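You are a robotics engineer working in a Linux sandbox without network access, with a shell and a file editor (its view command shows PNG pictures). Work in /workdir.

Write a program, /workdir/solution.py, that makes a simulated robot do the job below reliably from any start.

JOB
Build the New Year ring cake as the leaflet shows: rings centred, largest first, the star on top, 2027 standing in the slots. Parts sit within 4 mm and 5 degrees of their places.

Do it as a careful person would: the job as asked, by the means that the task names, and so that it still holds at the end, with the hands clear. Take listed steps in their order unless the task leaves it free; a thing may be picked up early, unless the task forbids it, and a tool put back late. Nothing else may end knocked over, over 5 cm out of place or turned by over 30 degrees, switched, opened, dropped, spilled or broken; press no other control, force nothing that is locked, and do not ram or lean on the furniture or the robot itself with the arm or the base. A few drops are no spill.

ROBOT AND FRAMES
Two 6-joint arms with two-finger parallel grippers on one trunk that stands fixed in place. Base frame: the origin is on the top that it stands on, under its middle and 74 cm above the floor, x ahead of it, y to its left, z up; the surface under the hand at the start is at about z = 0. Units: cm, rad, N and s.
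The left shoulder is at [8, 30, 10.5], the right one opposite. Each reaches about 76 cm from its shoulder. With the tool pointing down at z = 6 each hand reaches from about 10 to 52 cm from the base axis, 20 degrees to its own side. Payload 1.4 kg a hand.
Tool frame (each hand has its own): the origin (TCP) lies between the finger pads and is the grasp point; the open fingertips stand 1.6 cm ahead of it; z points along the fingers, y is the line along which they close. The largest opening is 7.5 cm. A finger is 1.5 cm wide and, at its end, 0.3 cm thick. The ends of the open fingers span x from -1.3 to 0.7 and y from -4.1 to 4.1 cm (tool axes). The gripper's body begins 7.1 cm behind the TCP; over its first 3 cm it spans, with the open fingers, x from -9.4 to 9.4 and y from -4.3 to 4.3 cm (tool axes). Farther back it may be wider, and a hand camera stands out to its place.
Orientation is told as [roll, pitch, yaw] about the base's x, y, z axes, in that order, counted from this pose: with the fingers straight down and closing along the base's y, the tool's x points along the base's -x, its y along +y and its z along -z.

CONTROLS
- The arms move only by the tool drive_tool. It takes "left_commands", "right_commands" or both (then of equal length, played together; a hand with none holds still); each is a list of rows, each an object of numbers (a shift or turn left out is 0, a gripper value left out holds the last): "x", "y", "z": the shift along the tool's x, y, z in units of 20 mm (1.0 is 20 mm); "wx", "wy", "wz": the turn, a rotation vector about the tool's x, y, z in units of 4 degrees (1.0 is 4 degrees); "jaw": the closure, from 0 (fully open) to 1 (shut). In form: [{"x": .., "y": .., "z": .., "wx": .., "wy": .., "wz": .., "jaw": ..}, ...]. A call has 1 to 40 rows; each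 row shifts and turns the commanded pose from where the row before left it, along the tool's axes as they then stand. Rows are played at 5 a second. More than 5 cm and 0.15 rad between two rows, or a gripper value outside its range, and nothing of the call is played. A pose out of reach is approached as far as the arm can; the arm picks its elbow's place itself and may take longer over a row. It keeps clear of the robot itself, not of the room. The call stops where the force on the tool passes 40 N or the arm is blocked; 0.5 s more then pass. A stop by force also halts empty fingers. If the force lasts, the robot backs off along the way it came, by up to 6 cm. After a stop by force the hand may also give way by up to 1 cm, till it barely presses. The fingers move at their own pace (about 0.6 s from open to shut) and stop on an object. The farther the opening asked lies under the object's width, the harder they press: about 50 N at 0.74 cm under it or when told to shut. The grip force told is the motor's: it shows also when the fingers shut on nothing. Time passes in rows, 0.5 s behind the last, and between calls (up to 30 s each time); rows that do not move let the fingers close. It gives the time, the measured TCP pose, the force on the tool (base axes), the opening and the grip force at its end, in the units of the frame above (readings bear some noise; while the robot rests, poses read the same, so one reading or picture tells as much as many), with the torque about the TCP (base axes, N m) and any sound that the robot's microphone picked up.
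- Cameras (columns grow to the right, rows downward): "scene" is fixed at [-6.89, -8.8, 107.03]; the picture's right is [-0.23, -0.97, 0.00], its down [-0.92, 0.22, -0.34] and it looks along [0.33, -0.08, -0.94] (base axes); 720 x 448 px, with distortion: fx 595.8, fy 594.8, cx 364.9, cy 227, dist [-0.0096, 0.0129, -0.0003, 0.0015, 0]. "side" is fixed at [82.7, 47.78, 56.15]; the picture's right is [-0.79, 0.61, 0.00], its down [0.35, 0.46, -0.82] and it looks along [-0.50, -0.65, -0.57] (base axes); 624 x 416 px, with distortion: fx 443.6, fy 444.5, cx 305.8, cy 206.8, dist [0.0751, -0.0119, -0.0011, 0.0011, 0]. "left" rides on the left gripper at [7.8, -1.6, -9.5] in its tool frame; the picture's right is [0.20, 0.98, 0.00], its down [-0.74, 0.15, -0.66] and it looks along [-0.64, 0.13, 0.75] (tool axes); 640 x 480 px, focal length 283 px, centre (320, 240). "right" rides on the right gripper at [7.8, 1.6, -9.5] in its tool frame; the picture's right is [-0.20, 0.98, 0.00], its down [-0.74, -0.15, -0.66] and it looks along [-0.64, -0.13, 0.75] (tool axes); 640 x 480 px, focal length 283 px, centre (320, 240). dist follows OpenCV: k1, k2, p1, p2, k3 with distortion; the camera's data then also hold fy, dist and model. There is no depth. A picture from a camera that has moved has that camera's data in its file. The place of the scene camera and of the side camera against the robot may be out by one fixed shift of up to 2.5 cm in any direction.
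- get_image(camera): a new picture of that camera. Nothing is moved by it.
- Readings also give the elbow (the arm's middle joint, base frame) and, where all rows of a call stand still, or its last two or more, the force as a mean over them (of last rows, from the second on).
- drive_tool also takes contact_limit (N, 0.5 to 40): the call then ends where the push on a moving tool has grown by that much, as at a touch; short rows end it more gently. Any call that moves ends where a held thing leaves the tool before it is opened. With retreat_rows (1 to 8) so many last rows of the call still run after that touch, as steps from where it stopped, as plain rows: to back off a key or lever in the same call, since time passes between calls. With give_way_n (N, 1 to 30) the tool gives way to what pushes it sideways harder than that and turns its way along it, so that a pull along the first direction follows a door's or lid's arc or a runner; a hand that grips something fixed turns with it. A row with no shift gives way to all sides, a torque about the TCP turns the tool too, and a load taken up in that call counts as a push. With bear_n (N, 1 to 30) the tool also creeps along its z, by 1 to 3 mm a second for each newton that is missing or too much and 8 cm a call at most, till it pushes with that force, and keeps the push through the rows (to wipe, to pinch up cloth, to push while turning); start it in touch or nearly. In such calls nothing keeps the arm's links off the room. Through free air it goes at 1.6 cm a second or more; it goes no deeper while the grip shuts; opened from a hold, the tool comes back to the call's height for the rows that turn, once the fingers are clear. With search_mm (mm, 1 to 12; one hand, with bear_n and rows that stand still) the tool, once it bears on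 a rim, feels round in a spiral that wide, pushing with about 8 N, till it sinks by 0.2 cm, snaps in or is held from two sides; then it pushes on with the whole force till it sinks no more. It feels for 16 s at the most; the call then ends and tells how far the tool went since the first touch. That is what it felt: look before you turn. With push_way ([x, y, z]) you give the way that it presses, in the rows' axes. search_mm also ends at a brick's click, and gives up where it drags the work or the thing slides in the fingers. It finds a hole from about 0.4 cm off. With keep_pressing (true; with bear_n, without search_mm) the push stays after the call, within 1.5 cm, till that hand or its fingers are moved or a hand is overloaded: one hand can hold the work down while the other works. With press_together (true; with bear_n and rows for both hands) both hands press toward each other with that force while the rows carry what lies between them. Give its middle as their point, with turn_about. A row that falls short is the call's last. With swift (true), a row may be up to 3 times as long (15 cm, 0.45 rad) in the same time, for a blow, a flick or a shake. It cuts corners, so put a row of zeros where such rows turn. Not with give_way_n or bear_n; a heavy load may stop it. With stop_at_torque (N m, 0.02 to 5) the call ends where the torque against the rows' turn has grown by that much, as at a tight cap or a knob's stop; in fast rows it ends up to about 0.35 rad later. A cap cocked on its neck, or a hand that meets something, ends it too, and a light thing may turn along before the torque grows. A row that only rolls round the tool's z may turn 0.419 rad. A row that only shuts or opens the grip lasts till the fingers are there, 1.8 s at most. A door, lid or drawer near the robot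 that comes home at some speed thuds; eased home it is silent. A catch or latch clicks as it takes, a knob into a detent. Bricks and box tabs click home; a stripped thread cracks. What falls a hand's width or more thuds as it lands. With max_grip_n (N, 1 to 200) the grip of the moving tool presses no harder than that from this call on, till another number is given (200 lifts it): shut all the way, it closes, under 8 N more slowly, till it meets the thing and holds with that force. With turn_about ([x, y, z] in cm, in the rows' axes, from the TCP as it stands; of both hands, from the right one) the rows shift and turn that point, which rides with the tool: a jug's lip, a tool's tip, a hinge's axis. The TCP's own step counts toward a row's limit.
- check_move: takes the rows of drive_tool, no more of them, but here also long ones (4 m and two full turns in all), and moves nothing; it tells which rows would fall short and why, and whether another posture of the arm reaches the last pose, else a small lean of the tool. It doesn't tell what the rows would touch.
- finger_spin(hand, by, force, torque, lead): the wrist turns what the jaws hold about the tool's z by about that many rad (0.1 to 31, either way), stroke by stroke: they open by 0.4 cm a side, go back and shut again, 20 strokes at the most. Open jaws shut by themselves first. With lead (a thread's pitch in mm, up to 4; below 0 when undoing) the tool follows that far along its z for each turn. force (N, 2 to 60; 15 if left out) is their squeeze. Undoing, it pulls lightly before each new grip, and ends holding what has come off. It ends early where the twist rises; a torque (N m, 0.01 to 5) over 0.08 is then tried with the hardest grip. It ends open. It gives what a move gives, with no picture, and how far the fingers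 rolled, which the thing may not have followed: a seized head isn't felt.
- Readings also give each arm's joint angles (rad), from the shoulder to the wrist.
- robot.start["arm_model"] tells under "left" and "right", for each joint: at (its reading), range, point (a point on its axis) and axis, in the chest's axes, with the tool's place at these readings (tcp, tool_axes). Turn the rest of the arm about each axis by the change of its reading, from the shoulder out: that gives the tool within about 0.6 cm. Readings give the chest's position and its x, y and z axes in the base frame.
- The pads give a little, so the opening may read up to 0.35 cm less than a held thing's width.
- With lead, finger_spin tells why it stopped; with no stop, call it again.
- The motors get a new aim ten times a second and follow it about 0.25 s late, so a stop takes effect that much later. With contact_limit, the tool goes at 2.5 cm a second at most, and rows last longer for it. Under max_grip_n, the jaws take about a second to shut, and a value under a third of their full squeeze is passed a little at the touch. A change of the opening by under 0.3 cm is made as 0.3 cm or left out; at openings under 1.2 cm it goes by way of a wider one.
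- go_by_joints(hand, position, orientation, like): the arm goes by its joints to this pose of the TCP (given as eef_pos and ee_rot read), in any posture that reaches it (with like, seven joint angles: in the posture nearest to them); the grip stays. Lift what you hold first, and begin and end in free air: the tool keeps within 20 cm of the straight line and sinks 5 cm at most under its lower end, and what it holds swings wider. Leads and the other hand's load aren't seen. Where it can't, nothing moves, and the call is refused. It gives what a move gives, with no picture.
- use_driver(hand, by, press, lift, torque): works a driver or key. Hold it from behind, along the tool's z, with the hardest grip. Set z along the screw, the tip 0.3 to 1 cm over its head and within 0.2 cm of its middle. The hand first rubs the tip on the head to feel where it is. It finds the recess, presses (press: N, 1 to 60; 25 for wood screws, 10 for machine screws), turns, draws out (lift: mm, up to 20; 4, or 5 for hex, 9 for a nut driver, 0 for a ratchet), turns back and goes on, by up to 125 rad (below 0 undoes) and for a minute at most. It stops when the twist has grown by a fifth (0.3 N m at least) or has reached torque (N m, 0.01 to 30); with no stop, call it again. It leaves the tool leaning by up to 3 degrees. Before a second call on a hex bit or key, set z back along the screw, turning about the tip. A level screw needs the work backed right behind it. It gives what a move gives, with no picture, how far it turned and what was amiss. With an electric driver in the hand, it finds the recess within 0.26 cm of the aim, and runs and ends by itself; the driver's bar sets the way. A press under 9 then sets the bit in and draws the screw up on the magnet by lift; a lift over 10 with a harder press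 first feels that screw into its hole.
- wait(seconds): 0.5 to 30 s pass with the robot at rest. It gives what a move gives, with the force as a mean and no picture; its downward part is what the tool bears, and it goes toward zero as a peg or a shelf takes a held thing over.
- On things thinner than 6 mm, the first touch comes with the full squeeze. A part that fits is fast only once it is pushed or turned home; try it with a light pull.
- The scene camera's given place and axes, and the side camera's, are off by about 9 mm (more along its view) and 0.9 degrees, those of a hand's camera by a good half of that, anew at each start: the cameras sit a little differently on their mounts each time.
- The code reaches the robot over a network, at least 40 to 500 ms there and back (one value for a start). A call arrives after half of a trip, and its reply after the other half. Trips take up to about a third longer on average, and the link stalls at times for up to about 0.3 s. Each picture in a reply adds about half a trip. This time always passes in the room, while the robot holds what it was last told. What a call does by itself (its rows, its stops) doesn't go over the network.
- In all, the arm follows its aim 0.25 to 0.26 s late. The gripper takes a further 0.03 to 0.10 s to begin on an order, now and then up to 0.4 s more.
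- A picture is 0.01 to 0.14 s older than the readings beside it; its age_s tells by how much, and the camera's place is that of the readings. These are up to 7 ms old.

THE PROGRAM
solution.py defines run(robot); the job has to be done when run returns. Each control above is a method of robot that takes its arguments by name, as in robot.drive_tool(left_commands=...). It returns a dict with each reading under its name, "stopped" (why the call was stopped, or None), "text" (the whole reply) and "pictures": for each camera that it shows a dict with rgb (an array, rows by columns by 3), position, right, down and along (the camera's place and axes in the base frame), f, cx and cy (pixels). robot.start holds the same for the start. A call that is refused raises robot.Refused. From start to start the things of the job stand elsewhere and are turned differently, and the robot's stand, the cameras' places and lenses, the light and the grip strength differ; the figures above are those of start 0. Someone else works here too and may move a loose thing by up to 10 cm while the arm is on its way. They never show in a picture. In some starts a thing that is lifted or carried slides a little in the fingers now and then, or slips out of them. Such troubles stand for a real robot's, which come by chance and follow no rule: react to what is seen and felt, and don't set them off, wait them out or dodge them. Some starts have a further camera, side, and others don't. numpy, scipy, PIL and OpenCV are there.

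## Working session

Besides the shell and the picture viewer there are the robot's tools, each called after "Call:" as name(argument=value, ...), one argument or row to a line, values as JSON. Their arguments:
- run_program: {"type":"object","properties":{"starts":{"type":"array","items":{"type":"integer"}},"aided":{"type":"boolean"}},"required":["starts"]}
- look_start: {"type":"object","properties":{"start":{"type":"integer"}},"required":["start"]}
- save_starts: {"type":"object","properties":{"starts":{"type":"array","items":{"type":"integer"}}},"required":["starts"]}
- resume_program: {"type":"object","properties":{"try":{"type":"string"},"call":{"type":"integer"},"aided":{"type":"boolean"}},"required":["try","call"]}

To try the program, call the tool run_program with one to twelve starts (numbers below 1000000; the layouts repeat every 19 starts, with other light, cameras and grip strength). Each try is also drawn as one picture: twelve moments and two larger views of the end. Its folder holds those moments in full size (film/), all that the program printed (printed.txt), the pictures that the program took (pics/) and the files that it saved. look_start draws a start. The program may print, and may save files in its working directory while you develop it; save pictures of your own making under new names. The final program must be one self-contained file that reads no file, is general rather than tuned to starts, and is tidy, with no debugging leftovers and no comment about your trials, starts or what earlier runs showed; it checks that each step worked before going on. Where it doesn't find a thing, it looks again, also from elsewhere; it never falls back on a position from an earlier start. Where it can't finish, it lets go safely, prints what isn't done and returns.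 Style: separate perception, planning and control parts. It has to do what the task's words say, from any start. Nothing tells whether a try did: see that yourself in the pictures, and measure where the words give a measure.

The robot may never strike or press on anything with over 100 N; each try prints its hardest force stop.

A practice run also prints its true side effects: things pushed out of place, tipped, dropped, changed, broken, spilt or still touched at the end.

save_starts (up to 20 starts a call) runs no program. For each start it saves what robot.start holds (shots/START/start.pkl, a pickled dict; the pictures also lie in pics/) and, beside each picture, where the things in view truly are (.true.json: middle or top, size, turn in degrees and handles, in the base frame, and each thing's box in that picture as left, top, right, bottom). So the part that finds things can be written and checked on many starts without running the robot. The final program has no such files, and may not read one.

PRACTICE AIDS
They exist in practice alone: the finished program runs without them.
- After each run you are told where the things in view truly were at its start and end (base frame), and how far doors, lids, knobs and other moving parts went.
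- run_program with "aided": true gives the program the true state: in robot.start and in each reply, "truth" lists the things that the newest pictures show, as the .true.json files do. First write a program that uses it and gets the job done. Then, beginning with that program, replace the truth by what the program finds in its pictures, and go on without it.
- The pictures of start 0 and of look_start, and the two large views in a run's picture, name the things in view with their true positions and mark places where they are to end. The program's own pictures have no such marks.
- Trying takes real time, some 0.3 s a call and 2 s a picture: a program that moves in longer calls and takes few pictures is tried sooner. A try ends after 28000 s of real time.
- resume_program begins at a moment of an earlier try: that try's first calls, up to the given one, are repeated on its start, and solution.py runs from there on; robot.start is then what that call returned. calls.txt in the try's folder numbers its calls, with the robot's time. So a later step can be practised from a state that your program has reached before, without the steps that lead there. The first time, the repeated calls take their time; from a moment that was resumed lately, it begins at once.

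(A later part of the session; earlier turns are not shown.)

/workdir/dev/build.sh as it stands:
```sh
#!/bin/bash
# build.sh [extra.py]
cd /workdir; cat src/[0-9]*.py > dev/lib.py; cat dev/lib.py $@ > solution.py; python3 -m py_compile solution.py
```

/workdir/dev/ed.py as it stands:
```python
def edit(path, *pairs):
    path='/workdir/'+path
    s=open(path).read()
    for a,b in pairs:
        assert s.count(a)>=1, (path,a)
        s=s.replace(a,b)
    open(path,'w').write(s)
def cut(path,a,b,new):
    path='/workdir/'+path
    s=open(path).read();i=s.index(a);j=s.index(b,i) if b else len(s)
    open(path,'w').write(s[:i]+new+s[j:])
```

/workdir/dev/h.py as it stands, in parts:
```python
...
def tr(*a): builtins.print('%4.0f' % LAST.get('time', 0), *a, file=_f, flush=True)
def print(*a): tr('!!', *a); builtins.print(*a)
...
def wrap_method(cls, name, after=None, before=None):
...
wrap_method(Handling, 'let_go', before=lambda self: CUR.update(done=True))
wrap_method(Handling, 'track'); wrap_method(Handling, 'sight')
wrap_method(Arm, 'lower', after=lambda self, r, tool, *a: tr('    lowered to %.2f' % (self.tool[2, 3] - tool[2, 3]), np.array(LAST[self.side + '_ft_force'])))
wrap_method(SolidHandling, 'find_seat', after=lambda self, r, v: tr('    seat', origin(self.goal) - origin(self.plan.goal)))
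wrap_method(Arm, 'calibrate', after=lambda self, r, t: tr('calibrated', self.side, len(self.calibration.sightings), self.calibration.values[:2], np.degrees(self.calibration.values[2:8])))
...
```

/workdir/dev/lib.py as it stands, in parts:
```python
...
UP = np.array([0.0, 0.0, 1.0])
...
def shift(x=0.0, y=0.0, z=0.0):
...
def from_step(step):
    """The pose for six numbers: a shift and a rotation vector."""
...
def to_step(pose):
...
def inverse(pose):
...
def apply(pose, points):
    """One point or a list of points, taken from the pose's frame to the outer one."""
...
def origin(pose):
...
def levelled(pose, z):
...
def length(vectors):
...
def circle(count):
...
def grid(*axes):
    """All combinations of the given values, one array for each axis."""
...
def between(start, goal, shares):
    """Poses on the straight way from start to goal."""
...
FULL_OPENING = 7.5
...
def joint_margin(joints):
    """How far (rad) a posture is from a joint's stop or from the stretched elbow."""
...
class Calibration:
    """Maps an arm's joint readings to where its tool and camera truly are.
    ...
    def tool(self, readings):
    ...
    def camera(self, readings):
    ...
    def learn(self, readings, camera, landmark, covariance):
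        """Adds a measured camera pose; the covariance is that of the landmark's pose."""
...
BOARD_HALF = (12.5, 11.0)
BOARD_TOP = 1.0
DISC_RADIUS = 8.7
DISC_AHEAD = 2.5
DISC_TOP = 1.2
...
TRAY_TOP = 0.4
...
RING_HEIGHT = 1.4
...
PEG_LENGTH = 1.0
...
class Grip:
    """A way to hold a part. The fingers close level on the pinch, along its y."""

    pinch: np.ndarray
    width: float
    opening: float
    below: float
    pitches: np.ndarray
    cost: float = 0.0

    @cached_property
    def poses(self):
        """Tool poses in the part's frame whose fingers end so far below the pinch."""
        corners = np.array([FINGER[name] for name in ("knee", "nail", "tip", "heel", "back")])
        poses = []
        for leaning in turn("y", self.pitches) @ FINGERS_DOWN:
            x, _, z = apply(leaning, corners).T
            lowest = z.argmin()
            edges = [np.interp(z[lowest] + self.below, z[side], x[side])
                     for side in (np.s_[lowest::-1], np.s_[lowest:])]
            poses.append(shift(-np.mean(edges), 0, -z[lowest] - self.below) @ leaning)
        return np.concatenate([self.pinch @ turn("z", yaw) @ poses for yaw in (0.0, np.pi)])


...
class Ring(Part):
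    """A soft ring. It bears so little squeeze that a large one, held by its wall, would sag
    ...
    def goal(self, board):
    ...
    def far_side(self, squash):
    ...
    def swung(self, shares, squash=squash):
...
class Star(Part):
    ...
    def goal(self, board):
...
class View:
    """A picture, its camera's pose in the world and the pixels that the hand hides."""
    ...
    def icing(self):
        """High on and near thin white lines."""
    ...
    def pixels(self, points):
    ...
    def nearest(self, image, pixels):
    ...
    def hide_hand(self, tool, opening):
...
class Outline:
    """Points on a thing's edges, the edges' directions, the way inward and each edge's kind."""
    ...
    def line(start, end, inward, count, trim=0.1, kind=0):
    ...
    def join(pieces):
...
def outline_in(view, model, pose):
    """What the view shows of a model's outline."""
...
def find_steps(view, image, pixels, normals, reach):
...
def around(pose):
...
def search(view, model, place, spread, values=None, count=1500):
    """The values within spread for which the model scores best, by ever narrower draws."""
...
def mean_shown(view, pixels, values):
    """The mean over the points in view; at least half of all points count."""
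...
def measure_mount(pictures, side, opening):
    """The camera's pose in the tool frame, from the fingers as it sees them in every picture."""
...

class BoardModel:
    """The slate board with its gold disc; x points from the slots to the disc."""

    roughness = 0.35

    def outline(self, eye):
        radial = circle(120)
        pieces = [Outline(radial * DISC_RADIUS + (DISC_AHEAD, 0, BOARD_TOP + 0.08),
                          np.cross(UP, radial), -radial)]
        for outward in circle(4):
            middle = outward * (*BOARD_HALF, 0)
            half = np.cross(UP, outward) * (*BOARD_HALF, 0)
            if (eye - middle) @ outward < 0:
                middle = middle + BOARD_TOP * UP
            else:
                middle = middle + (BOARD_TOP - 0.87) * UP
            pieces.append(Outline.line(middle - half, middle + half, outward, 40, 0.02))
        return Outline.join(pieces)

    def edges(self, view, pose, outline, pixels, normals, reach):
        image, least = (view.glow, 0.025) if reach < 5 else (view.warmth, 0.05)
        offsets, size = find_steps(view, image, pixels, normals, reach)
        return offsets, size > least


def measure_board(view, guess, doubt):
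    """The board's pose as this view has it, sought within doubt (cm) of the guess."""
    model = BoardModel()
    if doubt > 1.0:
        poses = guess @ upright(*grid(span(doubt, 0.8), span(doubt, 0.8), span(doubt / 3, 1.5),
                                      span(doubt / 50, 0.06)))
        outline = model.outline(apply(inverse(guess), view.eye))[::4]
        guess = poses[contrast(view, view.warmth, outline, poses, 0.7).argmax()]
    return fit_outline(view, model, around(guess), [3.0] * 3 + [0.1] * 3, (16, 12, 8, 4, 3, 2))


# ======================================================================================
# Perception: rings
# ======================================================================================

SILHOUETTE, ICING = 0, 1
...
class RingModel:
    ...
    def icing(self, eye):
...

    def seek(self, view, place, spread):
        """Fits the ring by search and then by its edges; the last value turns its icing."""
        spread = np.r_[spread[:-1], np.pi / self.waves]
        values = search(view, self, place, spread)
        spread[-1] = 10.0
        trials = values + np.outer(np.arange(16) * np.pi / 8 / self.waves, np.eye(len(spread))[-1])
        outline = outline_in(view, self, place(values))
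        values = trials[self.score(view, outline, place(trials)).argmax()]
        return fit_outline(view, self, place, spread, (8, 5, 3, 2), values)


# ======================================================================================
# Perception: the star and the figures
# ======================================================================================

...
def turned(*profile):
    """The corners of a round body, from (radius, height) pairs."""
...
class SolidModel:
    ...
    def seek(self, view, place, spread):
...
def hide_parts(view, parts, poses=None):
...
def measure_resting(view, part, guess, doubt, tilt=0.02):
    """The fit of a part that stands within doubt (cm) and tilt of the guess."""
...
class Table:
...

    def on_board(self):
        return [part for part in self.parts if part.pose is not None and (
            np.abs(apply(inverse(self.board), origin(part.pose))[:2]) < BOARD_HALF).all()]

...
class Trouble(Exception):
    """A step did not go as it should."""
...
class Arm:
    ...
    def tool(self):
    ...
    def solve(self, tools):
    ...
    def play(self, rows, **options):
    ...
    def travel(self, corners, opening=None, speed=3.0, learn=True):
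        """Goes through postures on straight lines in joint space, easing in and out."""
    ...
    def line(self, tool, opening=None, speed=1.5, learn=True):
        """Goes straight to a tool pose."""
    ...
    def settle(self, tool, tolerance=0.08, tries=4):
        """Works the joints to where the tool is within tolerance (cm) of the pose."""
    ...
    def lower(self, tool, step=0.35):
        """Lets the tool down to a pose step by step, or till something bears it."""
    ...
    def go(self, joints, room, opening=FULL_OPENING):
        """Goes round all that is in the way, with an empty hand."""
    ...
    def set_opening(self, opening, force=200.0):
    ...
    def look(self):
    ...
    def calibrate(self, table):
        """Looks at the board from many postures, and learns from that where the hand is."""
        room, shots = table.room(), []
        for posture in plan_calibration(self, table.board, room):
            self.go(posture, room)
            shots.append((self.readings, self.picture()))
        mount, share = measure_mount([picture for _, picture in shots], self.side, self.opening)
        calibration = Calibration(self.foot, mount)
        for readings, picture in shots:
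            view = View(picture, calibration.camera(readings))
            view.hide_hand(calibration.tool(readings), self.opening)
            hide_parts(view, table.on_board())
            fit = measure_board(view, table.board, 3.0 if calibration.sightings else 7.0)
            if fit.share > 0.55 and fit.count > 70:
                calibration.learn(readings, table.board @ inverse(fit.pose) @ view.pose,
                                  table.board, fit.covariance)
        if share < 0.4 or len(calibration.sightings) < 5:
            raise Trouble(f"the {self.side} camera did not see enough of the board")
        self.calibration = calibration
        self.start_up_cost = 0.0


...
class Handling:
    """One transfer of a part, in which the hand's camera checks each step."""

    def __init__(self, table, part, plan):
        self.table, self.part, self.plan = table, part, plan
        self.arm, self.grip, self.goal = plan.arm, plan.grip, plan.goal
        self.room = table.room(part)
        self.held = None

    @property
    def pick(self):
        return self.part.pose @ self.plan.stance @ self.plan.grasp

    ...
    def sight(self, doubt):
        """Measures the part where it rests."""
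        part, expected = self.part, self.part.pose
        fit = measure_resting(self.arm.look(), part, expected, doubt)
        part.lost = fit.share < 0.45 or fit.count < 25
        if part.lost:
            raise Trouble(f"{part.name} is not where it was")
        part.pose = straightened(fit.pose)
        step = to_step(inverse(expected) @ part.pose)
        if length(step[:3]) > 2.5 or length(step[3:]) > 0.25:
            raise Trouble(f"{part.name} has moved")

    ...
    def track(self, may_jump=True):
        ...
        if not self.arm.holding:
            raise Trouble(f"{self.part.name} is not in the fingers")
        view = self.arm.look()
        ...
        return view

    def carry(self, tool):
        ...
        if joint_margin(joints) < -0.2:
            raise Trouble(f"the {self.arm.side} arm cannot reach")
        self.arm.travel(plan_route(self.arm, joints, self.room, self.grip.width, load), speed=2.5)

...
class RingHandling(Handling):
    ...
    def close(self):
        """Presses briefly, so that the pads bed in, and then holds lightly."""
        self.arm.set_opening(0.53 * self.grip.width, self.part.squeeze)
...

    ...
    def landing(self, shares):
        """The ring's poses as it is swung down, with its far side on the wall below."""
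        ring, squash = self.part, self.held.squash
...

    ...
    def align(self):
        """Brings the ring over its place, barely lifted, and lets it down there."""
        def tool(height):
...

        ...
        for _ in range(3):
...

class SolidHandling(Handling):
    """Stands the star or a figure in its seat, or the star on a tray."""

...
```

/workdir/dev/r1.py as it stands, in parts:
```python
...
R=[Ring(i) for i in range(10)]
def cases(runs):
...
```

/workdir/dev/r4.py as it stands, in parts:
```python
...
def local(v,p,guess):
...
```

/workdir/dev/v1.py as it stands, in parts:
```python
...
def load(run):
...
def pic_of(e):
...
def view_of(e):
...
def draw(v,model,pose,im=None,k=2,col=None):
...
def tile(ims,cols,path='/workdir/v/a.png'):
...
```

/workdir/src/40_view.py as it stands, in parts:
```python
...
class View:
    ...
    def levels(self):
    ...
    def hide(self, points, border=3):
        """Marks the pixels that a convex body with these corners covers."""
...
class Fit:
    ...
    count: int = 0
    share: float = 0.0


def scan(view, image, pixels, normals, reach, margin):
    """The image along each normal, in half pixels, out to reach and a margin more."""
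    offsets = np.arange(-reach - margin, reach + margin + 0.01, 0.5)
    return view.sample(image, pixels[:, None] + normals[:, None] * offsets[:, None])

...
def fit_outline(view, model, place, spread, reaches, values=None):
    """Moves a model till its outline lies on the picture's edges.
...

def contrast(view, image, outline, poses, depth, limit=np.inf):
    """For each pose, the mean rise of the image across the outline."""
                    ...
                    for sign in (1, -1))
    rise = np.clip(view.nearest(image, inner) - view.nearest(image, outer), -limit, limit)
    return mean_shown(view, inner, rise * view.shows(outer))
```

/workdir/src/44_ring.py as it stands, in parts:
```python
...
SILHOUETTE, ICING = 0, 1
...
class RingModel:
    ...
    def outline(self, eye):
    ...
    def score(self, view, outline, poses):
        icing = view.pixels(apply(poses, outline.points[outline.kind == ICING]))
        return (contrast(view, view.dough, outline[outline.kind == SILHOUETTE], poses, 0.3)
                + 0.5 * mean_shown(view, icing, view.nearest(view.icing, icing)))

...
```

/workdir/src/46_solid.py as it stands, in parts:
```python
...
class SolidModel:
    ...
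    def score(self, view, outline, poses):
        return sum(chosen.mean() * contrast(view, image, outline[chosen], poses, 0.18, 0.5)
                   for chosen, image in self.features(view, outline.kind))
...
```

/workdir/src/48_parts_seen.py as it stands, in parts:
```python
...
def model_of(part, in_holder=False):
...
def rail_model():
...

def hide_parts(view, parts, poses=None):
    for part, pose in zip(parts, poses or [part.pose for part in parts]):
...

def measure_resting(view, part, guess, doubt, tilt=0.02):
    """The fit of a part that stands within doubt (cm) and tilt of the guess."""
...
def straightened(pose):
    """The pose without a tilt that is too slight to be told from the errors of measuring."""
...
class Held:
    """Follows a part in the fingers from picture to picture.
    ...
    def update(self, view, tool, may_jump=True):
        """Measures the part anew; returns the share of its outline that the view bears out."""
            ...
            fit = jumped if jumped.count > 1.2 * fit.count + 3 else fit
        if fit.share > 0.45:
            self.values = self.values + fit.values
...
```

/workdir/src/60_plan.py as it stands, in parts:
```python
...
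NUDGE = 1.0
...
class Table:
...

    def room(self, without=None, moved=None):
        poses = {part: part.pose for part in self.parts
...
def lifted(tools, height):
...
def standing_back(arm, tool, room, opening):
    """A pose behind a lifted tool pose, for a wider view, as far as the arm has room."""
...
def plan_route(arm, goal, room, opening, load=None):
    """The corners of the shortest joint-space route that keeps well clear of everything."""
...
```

```bash
cd /workdir && cat > /tmp/e5.py <<'EOF'
import sys; sys.path.insert(0,'/workdir/dev')
from ed import *
edit('src/40_view.py',('depth, limit=np.inf):','depth, limits=(-np.inf, np.inf)):'),('outer), -limit, limit)','outer), *limits)'))
edit('src/46_solid.py',('poses, 0.18, 0.5)','poses, 0.18, (-0.5, 0.5))'))
edit('src/44_ring.py',('''        return (contrast(view, view.dough, outline[outline.kind == SILHOUETTE], poses, 0.3)
                + 0.5 * mean_shown''','''        rim = outline[outline.kind == SILHOUETTE]
        return (0.7 * contrast(view, view.dough, rim, poses, 0.3)
                + contrast(view, view.levels[..., 0], rim, poses, 0.25, (0.0, 0.8))
                + 0.4 * mean_shown'''))
EOF
python3 /tmp/e5.py; dev/build.sh; cd dev; cat > r6.py <<'EOF'
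from r4 import *
ref=[local(v,p,P) for r,i,v,p,P in C]
rng=np.random.default_rng(1);bad={0:[],1:[]}
for (r,i,v,p,P),f0 in zip(C,ref):
    if f0.share<.6: continue
    for doubt,sig in ((.5,.2),(1.5,.8))*2:
        f=measure_resting(v,p,shift(*rng.normal(size=2)*sig)@P,doubt)
        if length(origin(f.pose)-origin(f0.pose))>.12: bad[int(P[2,3]>2)].append((r,i,doubt,round(float(f.share),2)))
print(bad)
E=[]
for r,i,e,p,P in cases(['024','025_start1','025_start3','025_start6']):
    if P[2,3]<1: continue
    v=view_of(e);f=local(v,p,P);d0=origin(f.pose)-origin(P)
    w=view_of(e);B=e['board'];hide_parts(w,R[:p.level+1],[q.goal(B) for q in R[:p.level+1]])
    out=[]
    for sp in ([.15]*3+[.005]*3,[.1]*3+[.003]*3,[.15,.15,.05]+[.002]*3):
        g=fit_outline(w,BoardModel(),lambda x: w.pose@from_step(x)@inverse(w.pose)@B,sp,(5,3,2))
        out.append(origin(B@inverse(g.pose)@f.pose)-origin(P))
    E.append([d0,*out]);print(r,i,p.level,d0,'%.2f/%d'%(g.share,g.count),*out) if length(d0[:2])>.13 or length(out[0][:2])>.13 else 0
E=np.array(E);print(np.percentile(length(E[...,:2]),[50,90,100],axis=0).T,np.median(E[...,2],0))
EOF
python3 r6.py
```

```text
{0: [('024', 11, 0.5, 0.59), ('024', 17, 0.5, 0.44), ('024', 17, 1.5, 0.43), ('024', 17, 0.5, 0.44), ('024', 17, 1.5, 0.46), ('025_start1', 17, 1.5, 0.49), ('025_start1', 17, 0.5, 0.49), ('025_start1', 17, 1.5, 0.57), ('025_start3', 18, 1.5, 0.4), ('025_start3', 18, 0.5, 0.38), ('025_start3', 18, 1.5, 0.42), ('025_start6', 17, 1.5, 0.43), ('025_start6', 17, 0.5, 0.44), ('025_start6', 17, 1.5, 0.4)], 1: []}
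024 33 2 [-0.   -0.15 -0.06] 0.97/77 [ 0.01 -0.01 -0.16] [ 0.01 -0.01 -0.16] [-0.02 -0.03 -0.13]
024 50 4 [-0.12  0.13 -0.16] 0.99/101 [-0.05 -0.03 -0.23] [-0.05 -0.04 -0.23] [-0.07 -0.04 -0.21]
024 53 4 [-0.12  0.16 -0.15] 1.00/87 [-0.05  0.06 -0.19] [-0.05  0.06 -0.19] [-0.05  0.05 -0.19]
025_start1 26 1 [ 0.02 -0.15 -0.06] 0.94/79 [ 0.05  0.01 -0.14] [ 0.03  0.01 -0.13] [-0.01  0.   -0.11]
025_start1 48 3 [ 0.03 -0.17 -0.1 ] 0.99/83 [ 0.   -0.02 -0.16] [-0.01 -0.03 -0.16] [-0.03 -0.03 -0.14]
025_start3 37 2 [ 0.   -0.22 -0.07] 0.97/71 [ 0.02 -0.02 -0.16] [ 0.01 -0.03 -0.15] [-0.03 -0.04 -0.12]
025_start3 46 3 [-0.1   0.11 -0.15] 0.99/92 [-0.03 -0.06 -0.18] [-0.03 -0.06 -0.18] [-0.04 -0.06 -0.17]
[[0.07 0.15 0.22]
 [0.04 0.07 0.08]
 [0.05 0.07 0.08]
 [0.05 0.07 0.09]] [-0.13 -0.17 -0.17 -0.16]
```

```bash
cd /workdir/dev && cat > c3.py <<'EOF'
from v1 import *
L=load('025_start3');E=[e for e in L if e['tag']=='calibrate' and e['side']=='left'][:9]
R=[Ring(i) for i in range(5)]
M,sh=measure_mount([pic_of(e) for e in E],'left',E[0]['opening']);print(sh,origin(M))
c=Calibration(shift(6,30),M);ims=[];B=E[0]['board']
for e in E:
    v=View(pic_of(e),c.camera(e['q']));v.hide_hand(c.tool(e['q']),7.5);hide_parts(v,R,e['poses'][:5])
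    f=measure_board(v,B,3 if c.sightings else 7);print('%.2f'%f.share,f.count,to_step(inverse(B)@f.pose),origin(v.pose))
    if f.share>.55 and f.count>70: c.learn(e['q'],B@inverse(f.pose)@v.pose,B,f.covariance)
    im=draw(v,BoardModel(),f.pose,k=1);im[v.hidden>0]//=2;ims.append(im)
tile(ims,3)
EOF
python3 c3.py
```

```text
0.9787234042553191 [ 7.51 -1.06 -9.42]
0.54 75 [ 8.01 -8.12 -5.69 -0.13  0.09 -0.08] [ 12.79 -12.71  26.97]
0.65 79 [ 8.18 -5.96 -1.63 -0.08  0.03 -0.05] [ 12.29 -13.72  16.11]
0.44 81 [-0.3   0.19 -2.99 -0.01 -0.04  0.02] [ 8.66  9.95 18.08]
0.34 47 [ 1.69  3.59  2.03  0.05 -0.08  0.03] [20.55  5.13 24.78]
0.33 47 [ 4.37  1.84 -0.11 -0.03 -0.09  0.07] [17.51  8.68 16.99]
0.36 61 [-4.02  2.21 -1.06 -0.   -0.09 -0.  ] [16.77 -2.13 20.33]
0.26 46 [ 1.93  3.82  1.78  0.05 -0.06  0.03] [21.75  7.08 23.32]
0.24 44 [-0.1   1.38 -2.17  0.09  0.03 -0.05] [31.42 13.46 27.23]
0.20 37 [ 0.88  0.54 -0.97 -0.   -0.03  0.07] [33.71 17.8  18.86]
```

View /workdir/v/a.png

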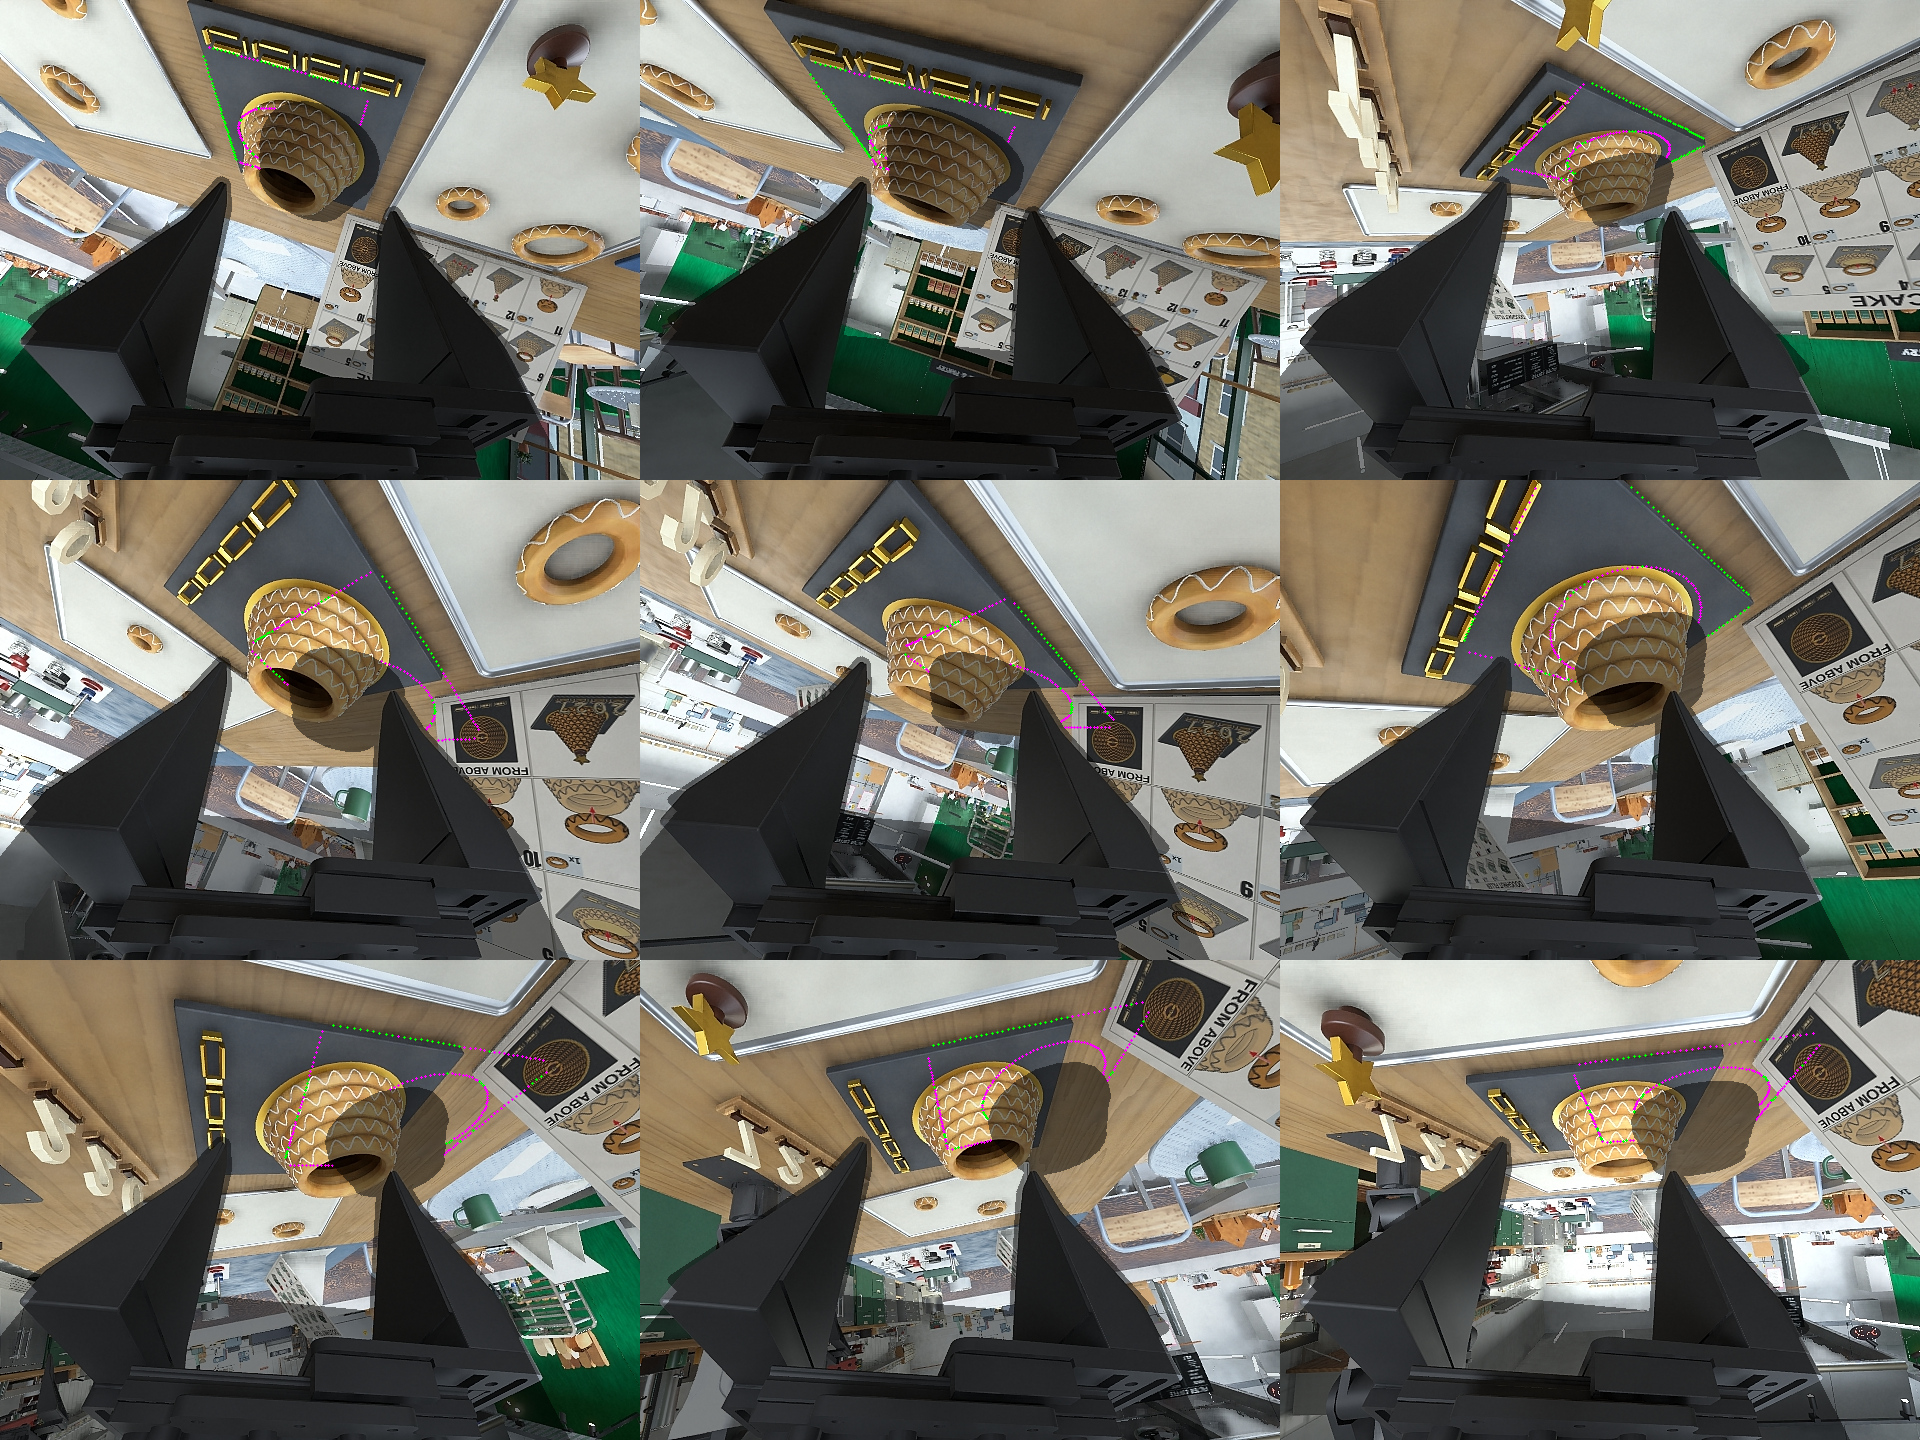

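```bash
cd /workdir && cat > /tmp/e6.py <<'EOF'
import sys; sys.path.insert(0,'/workdir/dev')
from ed import *
cut('src/42_board.py','class BoardModel',None,'''class BoardModel:
    """The slate board with its gold disc, and with so many rings hiding a part of it."""

    roughness = 0.35

    def __init__(self, rings=0):
        self.levels = np.arange(rings)
        spots = np.stack(grid(np.arange(-8.0, 12.0), np.arange(-10.0, 11.0, 2.0), (BOARD_TOP,)), -1)
        self.slate = spots[np.hypot(spots[:, 0] - DISC_AHEAD, spots[:, 1]) > DISC_RADIUS + 0.8]

    def in_sight(self, eye, points):
        heights = DISC_TOP + (self.levels + 0.6) * RING_HEIGHT
        shares = (heights[:, None] - points[:, 2]) / (eye[2] - points[:, 2])
        crossings = points + shares[..., None] * (eye - points) - (DISC_AHEAD, 0, 0)
        return (length(crossings[..., :2]) > 8.3 - 0.6 * self.levels[:, None]).all(0)

    def outline(self, eye):
        radial = circle(120)
        pieces = [Outline(radial * DISC_RADIUS + (DISC_AHEAD, 0, BOARD_TOP + 0.08),
                          np.cross(UP, radial), -radial)]
        for outward in circle(4):
            middle = outward * (*BOARD_HALF, 0)
            half = np.cross(UP, outward) * (*BOARD_HALF, 0)
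            if (eye - middle) @ outward < 0:
                middle = middle + BOARD_TOP * UP
            else:
                middle = middle + (BOARD_TOP - 0.87) * UP
            pieces.append(Outline.line(middle - half, middle + half, outward, 40, 0.02))
        outline = Outline.join(pieces)
        return outline[self.in_sight(eye, outline.points)]

    def edges(self, view, pose, outline, pixels, normals, reach):
        image, least = (view.glow, 0.025) if reach < 5 else (view.warmth, 0.05)
        offsets, size = find_steps(view, image, pixels, normals, reach)
        return offsets, size > least

    def score(self, view, outline, poses):
        eye = apply(inverse(poses[0]), view.eye)
        slate = view.pixels(apply(poses, self.slate[self.in_sight(eye, self.slate)]))
        return (mean_shown(view, slate, view.nearest(view.slate, slate))
                - contrast(view, view.slate, outline, poses, 0.8))


def measure_board(view, board, rings, shift_doubt, turn_doubt):
    """The board's pose as a view has it whose own pose is in so much doubt."""
    def place(values):
        return view.pose @ from_step(values) @ inverse(view.pose) @ board

    model, spread = BoardModel(rings), np.repeat([shift_doubt, turn_doubt], 3)
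    if shift_doubt < 0.5:
        return fit_outline(view, model, place, spread, (5, 3, 2))
    return fit_outline(view, model, around(place(search(view, model, place, spread))),
                       [3.0] * 3 + [0.1] * 3, (12, 8, 4, 3, 2))


def fit_calibration(foot, side, shots, opening, board, rings):
    """An arm's calibration from joint readings with pictures of the board, or None."""
    def sighting(shot, doubt):
        readings, picture = shot
        view = View(picture, calibration.camera(readings))
        view.hide_hand(calibration.tool(readings), opening)
        return view, measure_board(view, board, rings, doubt, doubt / 30)

    mount, share = measure_mount([picture for _, picture in shots], side, opening)
    calibration = Calibration(foot, mount)
    for shot in sorted(shots, key=lambda shot: -sighting(shot, 2.0)[1].count):
        view, fit = sighting(shot, 1.0 if calibration.sightings else 2.0)
        if fit.share > 0.7 and fit.count > 60:
            calibration.learn(shot[0], board @ inverse(fit.pose) @ view.pose, board, fit.covariance)
    return calibration if share > 0.4 and len(calibration.sightings) >= 5 else None


''')
edit('src/40_view.py',('''    @cached_property
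    def glow(self):''','''    @cached_property
    def slate(self):
        """1 on what is dark and cold."""
        return np.clip(1.5 - self.warmth / 0.06, 0, 1) * np.clip(3.5 - self.brightness / 0.2, 0, 1)

    @cached_property
    def glow(self):'''))
cut('src/70_arm.py','''        mount, share = measure_mount(''','''        self.calibration = calibration''','''        calibration = fit_calibration(self.foot, self.side, shots, self.opening, table.board,
                                      table.stacked())
        if calibration is None:
            raise Trouble(f"the {self.side} camera did not see enough of the board")
''')
edit('src/60_plan.py',('''    def on_board(self):''','''    def stacked(self):
        """The number of rings on the board."""
        return sum(ring in self.on_board() for ring in self.rings)

    def on_board(self):'''))
cut('src/44_ring.py','    def seek(self',None,'''    def seek(self, view, place, spread):
        """Fits the ring where it is expected and where a search finds it, and takes the
        better fit. The last value turns its icing."""
        turns = np.outer(np.arange(16) * np.pi / 8 / self.waves, np.eye(len(spread))[-1])
        found = search(view, self, place, np.r_[spread[:-1], np.pi / self.waves])
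        fits = []
        for values in (0 * found, found):
            scores = self.score(view, outline_in(view, self, place(values)), place(values + turns))
            fits.append(fit_outline(view, self, place, np.r_[spread[:-1], 10.0], (8, 5, 3, 2),
                                    values + turns[scores.argmax()]))
        return max(fits, key=lambda fit: fit.count)


''')
EOF
python3 /tmp/e6.py; dev/build.sh; cd dev; cat > c4.py <<'EOF'
from v1 import *
import lib,time
mb=lib.measure_board
def m2(v,b,r,s,t):
    f=mb(v,b,r,s,t);OUT.append('%.2f/%d'%(f.share,f.count));return f
lib.measure_board=m2
for run in sys.argv[1:]:
    L=load(run)
    for side in ('right','left'):
        E=[e for e in L if e['tag']=='calibrate' and e['side']==side][:9]
        if not E: continue
        OUT=[];B=E[0]['board'];n=sum(length(origin(p)-origin(B))<12 for p in E[0]['poses'][:10]);t0=time.time()
        c=fit_calibration(shift(6,30 if side=='left' else -30),side,[(e['q'],pic_of(e)) for e in E],E[0]['opening'],B,n)
        print(run,side,n,'%.1fs'%(time.time()-t0),*OUT[:9],'\n      ',*OUT[9:],c and (c.values[:2],np.degrees(c.values[2:8])))
EOF
python3 c4.py 024 025_start1 025_start3 025_start6
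```

```text
024 right 0 4.1s 0.97/231 0.78/218 0.88/219 0.90/222 0.86/240 0.87/235 1.00/204 0.84/236 0.94/211 
       0.86/240 0.84/236 0.87/235 0.97/230 0.90/221 0.88/219 0.78/219 0.95/211 1.00/203 (array([ 1.  , -0.27]), array([-0.38, -0.36,  0.31,  1.58, -0.81,  2.93]))
024 left 5 3.0s 0.78/142 0.82/104 0.62/111 0.72/100 0.82/115 0.95/123 0.99/132 0.84/151 0.77/147 
       0.84/151 0.77/147 0.78/142 0.99/132 0.95/123 0.82/115 0.62/111 0.82/104 0.72/100 (array([-2.82, -0.63]), array([ 1.64, -0.86, -0.14, -5.55,  2.51,  1.33]))
025_start1 right 0 3.9s 0.90/200 0.83/232 0.99/234 1.00/239 1.00/280 0.94/237 1.00/188 0.96/270 0.99/225 
       1.00/280 0.96/270 1.00/239 0.94/237 0.99/234 0.83/232 0.99/225 0.90/200 1.00/188 (array([-0.61,  0.3 ]), array([ 0.49,  0.18, -0.5 , -1.06,  2.17, -0.35]))
025_start3 right 0 3.8s 0.89/203 0.90/252 0.98/237 0.98/238 1.00/280 0.99/271 1.00/188 0.96/270 0.99/219 
       1.00/280 0.99/271 0.96/270 0.90/251 0.98/240 0.98/237 0.99/219 0.89/202 1.00/188 (array([ 0.61, -0.03]), array([0.31, 0.02, 0.92, 0.93, 1.19, 0.68]))
025_start3 left 5 3.2s 0.98/186 0.79/143 0.99/174 0.98/163 0.94/160 0.95/141 0.97/163 0.98/195 0.98/187 
       0.98/195 0.98/187 0.98/186 0.99/172 0.98/163 0.97/163 0.94/159 0.79/143 0.95/141 (array([ 0.31, -0.51]), array([ 0.5 ,  0.51, -1.01,  2.6 , -1.38,  0.23]))
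025_start6 right 0 3.3s 0.84/223 1.00/246 0.99/228 0.93/216 0.93/241 1.00/215 0.83/229 1.00/184 0.96/215 
       1.00/246 0.93/241 0.83/229 0.99/227 0.84/223 0.93/216 1.00/215 0.96/215 1.00/184 (array([-0.82,  0.09]), array([ 0.02, -0.16,  0.09, -1.75, -0.34, -3.63]))
```

```bash
cd /workdir && cat > src/75_handling.py <<'EOF'
# ======================================================================================
# Control: moving one part
# ======================================================================================


class Handling:
    """One transfer of a part, in which the hand's camera checks each step.

    start and goal are where this camera has the part and its seat, so its own error cancels.
    """

    def __init__(self, table, part, plan):
        self.table, self.part, self.plan = table, part, plan
        self.arm, self.grip = plan.arm, plan.grip
        self.start, self.goal = part.pose, plan.goal
        self.room = table.room(part)
        self.held = None

    @property
    def pick(self):
        return self.start @ self.plan.stance @ self.plan.grasp

    @property
    def held_pose(self):
        return self.arm.tool @ inverse(self.held.grasp)

    def run(self):
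        self.approach()
        try:
            self.take()
            self.move()
        except Trouble:
            if self.arm.holding:
                self.put_back()
            raise
        finally:
            self.let_go()
        self.sight(0.5)

    def board_error(self, view, pose):
        """What takes the board to where the view has it, with the part at this pose on it."""
        table = self.table
        if not table.over_board(pose):
            return np.eye(4)
        hide_part(view, self.part, pose)
        for other in table.on_board():
            if other is not self.part and not isinstance(other, Ring):
                hide_part(view, other, other.pose)
        fit = measure_board(view, table.board, table.stacked(), 0.15, 0.005)
        return fit.pose @ inverse(table.board) if fit.share > 0.7 and fit.count > 25 else np.eye(4)

    def sight(self, doubt):
        """Measures the part where it rests."""
        part, view = self.part, self.arm.look()
        fit = measure_resting(view, part, self.start, doubt)
        part.lost = not fit.sound
        if part.lost:
            raise Trouble(f"{part.name} is not where it was")
        step = to_step(inverse(self.start) @ fit.pose)
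        self.start = straightened(fit.pose)
        part.pose = straightened(inverse(self.board_error(view, fit.pose)) @ fit.pose)
        if length(step[:3]) > 2.5 or length(step[3:]) > 0.25:
            raise Trouble(f"{part.name} has moved")

    def approach(self):
        arm, part, opening = self.arm, self.part, self.grip.opening
        stand = standing_back(arm, lifted(self.pick, part.lift), self.room, opening)
        arm.go(arm.solve(stand), self.table.room(), opening)
        self.sight(1.5)
        arm.line(lifted(self.pick, part.lift))
        arm.settle(lifted(self.pick, part.lift), 0.15)
        self.sight(0.4)
        arm.line(self.pick, learn=False)
        arm.settle(self.pick, 0.12, 2)

    def take(self):
        reached = inverse(self.start @ self.plan.stance) @ self.arm.tool
        self.held = Held(self.part, self.grip, self.plan.grasp, reached)
        self.close()
        self.track()

    def move(self):
        self.pick_up()
        self.track()
        self.deliver(self.plan.goal)

    def track(self, seat=None, may_jump=True):
        """Measures the part in the fingers, and the seat that it is to go to."""
        if not self.arm.holding:
            raise Trouble(f"{self.part.name} is not in the fingers")
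        view = self.arm.look()
        self.held.update(view, self.arm.tool, may_jump)
        if seat is not None and self.table.over_board(seat):
            seen = self.find_seat(view, seat)
            self.goal = self.goal if seen is None else levelled(seen, seen[2, 3])

    def carry(self, tool):
        spheres = self.part.spheres
        load = np.c_[apply(inverse(self.held.grasp), spheres[:, :3]), spheres[:, 3]]
        joints = self.arm.solve(tool)
        if joint_margin(joints) < -0.2:
            raise Trouble(f"the {self.arm.side} arm cannot reach")
        self.arm.travel(plan_route(self.arm, joints, self.room, self.grip.width, load), speed=2.5)

    def put_back(self):
        self.goal = self.start @ self.plan.stance
        self.arm.line(lifted(self.arm.tool, 1.0))
        self.deliver(self.goal)

    def let_go(self):
        arm, part = self.arm, self.part
        part.lost = not arm.holding
        if arm.holding:
            self.start = levelled(self.held_pose, self.goal[2, 3])
        else:
            self.start = levelled(self.held_pose, TRAY_TOP)
        part.pose = self.start
        opening = min(self.grip.width + self.spare_opening, FULL_OPENING)
        arm.set_opening(opening)
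        above = lifted(arm.tool, part.lift)
        arm.line(above)
        arm.line(standing_back(arm, above, self.room, opening), speed=3.0)


class RingHandling(Handling):
    spare_opening = 1.0

    def close(self):
        """Presses briefly, so that the pads bed in, and then holds lightly."""
        self.arm.set_opening(0.53 * self.grip.width, self.part.squeeze)
        self.arm.play([{}], max_grip_n=2.0)

    def move(self):
        if length(origin(self.goal) - origin(self.start)) < NUDGE:
            self.track(self.plan.goal, may_jump=False)
            self.align(self.plan.goal)
        else:
            super().move()

    def pick_up(self):
        arm, ring, grasp = self.arm, self.part, self.held.flat_grasp
        tools = arm.tool @ inverse(grasp) @ ring.swung(np.arange(1, 7) / 6, self.held.squash) @ grasp
        if ring.swing:
            arm.travel(arm.solve(tools), speed=2.0)
        arm.line(lifted(tools[-1], ring.lift))

    def find_seat(self, view, seat):
        return self.board_error(view, self.held_pose) @ seat

    def landing(self, shares):
        """The ring's poses as it is swung down, with its far side on the wall below."""
        ring, squash = self.part, self.held.squash
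        on_ring = ring.swing and self.goal[2, 3] > DISC_TOP + RING_HEIGHT / 2
        beyond = ring.middle + 0.2 - ring.far_side(squash) if on_ring else 0.0
        return self.goal @ shift(y=beyond) @ ring.swung(shares, squash)

    def deliver(self, seat):
        arm, held = self.arm, self.held
        self.carry(lifted(self.landing(1.0) @ held.grasp, 2.0))
        self.track(seat)
        if self.part.swing:
            shares = np.linspace(1, 0, 7)
            tools = self.landing(shares) @ between(held.flat_grasp, held.grasp, shares)
            arm.travel(arm.solve(lifted(tools, 0.1)), speed=1.5)
            self.track(seat)
        self.align(seat)

    def align(self, seat):
        """Brings the ring over its place, barely lifted, and lets it down there."""
        def tool(height):
            return lifted(self.goal @ (held.flat_grasp if self.part.swing else held.grasp), height)

        arm, held, height = self.arm, self.held, 0.1 if self.part.swing else 0.3
        arm.line(tool(height), learn=False)
        for _ in range(3):
            arm.settle(tool(height), 0.08, 3)
            self.track(seat, may_jump=False)
            if length((origin(tool(height)) - origin(arm.tool))[:2]) < 0.1:
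                break
        arm.settle(tool(-0.2), 0.1, 1)


class SolidHandling(Handling):
    """Stands the star or a figure in its seat, or the star on a tray."""

    spare_opening = 1.5
    PROBES = [(0, 0), (0, 0), (0.16, 0), (-0.16, 0), (0, 0.22), (0, -0.22), (0.3, 0), (-0.3, 0)]

    def close(self):
        self.arm.set_opening(self.grip.width - 0.4, self.part.squeeze)

    def pick_up(self):
        self.arm.line(lifted(self.arm.tool, self.part.lift))

    def find_seat(self, view, seat):
        """The seat as the view has the slots' rails or the top ring, or None."""
        table, part = self.table, self.part
        error = self.board_error(view, self.held_pose)
        if isinstance(part, Figure):
            spread = np.array([0.3, 0.3, 0.1, 0.005, 0.005, 0.01])
            fit = fit_outline(view, rail_model(), around(error @ table.board), spread, (6, 4, 3, 2))
            seen = fit.pose @ inverse(table.board) @ seat
        else:
            fit = measure_resting(view, table.rings[-1], error @ table.rings[-1].pose, 0.2, 0.005)
            seen = shift(*origin(fit.pose) + (RING_HEIGHT - PEG_LENGTH) * UP - origin(seat)) @ seat
        return seen if fit.share > 0.5 and fit.count > 25 else None

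    def deliver(self, seat):
        def tool(height):
            return lifted(self.goal @ shift(*probe) @ self.held.grasp, height)

        arm, hover, probe, rim = self.arm, self.part.seat_depth + 0.35, (0, 0), -np.inf
        self.carry(tool(hover + 1.5))
        self.track(seat)
        for probe in self.PROBES:
            arm.line(tool(hover), learn=False)
            for _ in range(3):
                arm.settle(tool(hover), 0.05, 3)
                self.track(seat)
                if length((origin(tool(hover)) - origin(arm.tool))[:2]) < 0.07:
                    break
            arm.lower(tool(-0.25))
            self.track(may_jump=False)
            height = self.held_pose[2, 3] - self.goal[2, 3]
            if height < max(0.25, rim - 0.45):
                return
            rim = max(rim, height)
        raise Trouble(f"{self.part.name} does not go into its seat")


EOF
cat > /tmp/e7.py <<'EOF'
import sys; sys.path.insert(0,'/workdir/dev')
from ed import *
cut('src/48_parts_seen.py','def hide_parts(','def measure_resting','''def hide_part(view, part, pose):
    if isinstance(part, Ring):
        pieces = [turned((part.radius, 0.0), (part.radius, RING_HEIGHT))]
    else:
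        pieces = model_of(part).pieces
    for corners in pieces:
        view.hide(apply(pose, corners), 2)


''')
edit('src/40_view.py',('''    share: float = 0.0

''','''    share: float = 0.0

    @property
    def sound(self):
        return self.share > 0.6 and self.count > 25

'''))
cut('src/60_plan.py','    def on_board(self):','    def room(self','''    def over_board(self, pose):
        return (np.abs(apply(inverse(self.board), origin(pose))[:2]) < BOARD_HALF).all()

    def on_board(self):
        return [part for part in self.parts if not part.lost and self.over_board(part.pose)]

''')
edit('src/48_parts_seen.py',('if fit.share > 0.45:','if fit.share > 0.55:'))
edit('dev/h.py',("wrap_method(SolidHandling, 'find_seat', after=lambda self, r, v: tr('    seat', origin(self.goal) - origin(self.plan.goal)))",
"""for _c in (SolidHandling, RingHandling): wrap_method(_c, 'find_seat', after=lambda self, r, v, s: tr('        seat', r if r is None else origin(r) - origin(s), CUR.pop('b', '')))
wrap_method(Handling, 'sight', after=lambda self, r, d: tr('        judged', origin(self.part.pose) - origin(self.part.goal(self.table.board)), CUR.pop('b', '')) if CUR['done'] else 0)
_measure_board = measure_board
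def measure_board(*a):
    f = _measure_board(*a); CUR['b'] = 'board %.2f/%d' % (f.share, f.count); return f"""),("; wrap_method(Handling, 'sight')\n","\n"))
EOF
python3 /tmp/e7.py; dev/build.sh dev/h.py dev/h_truth.py
```

```text
(no output)
```

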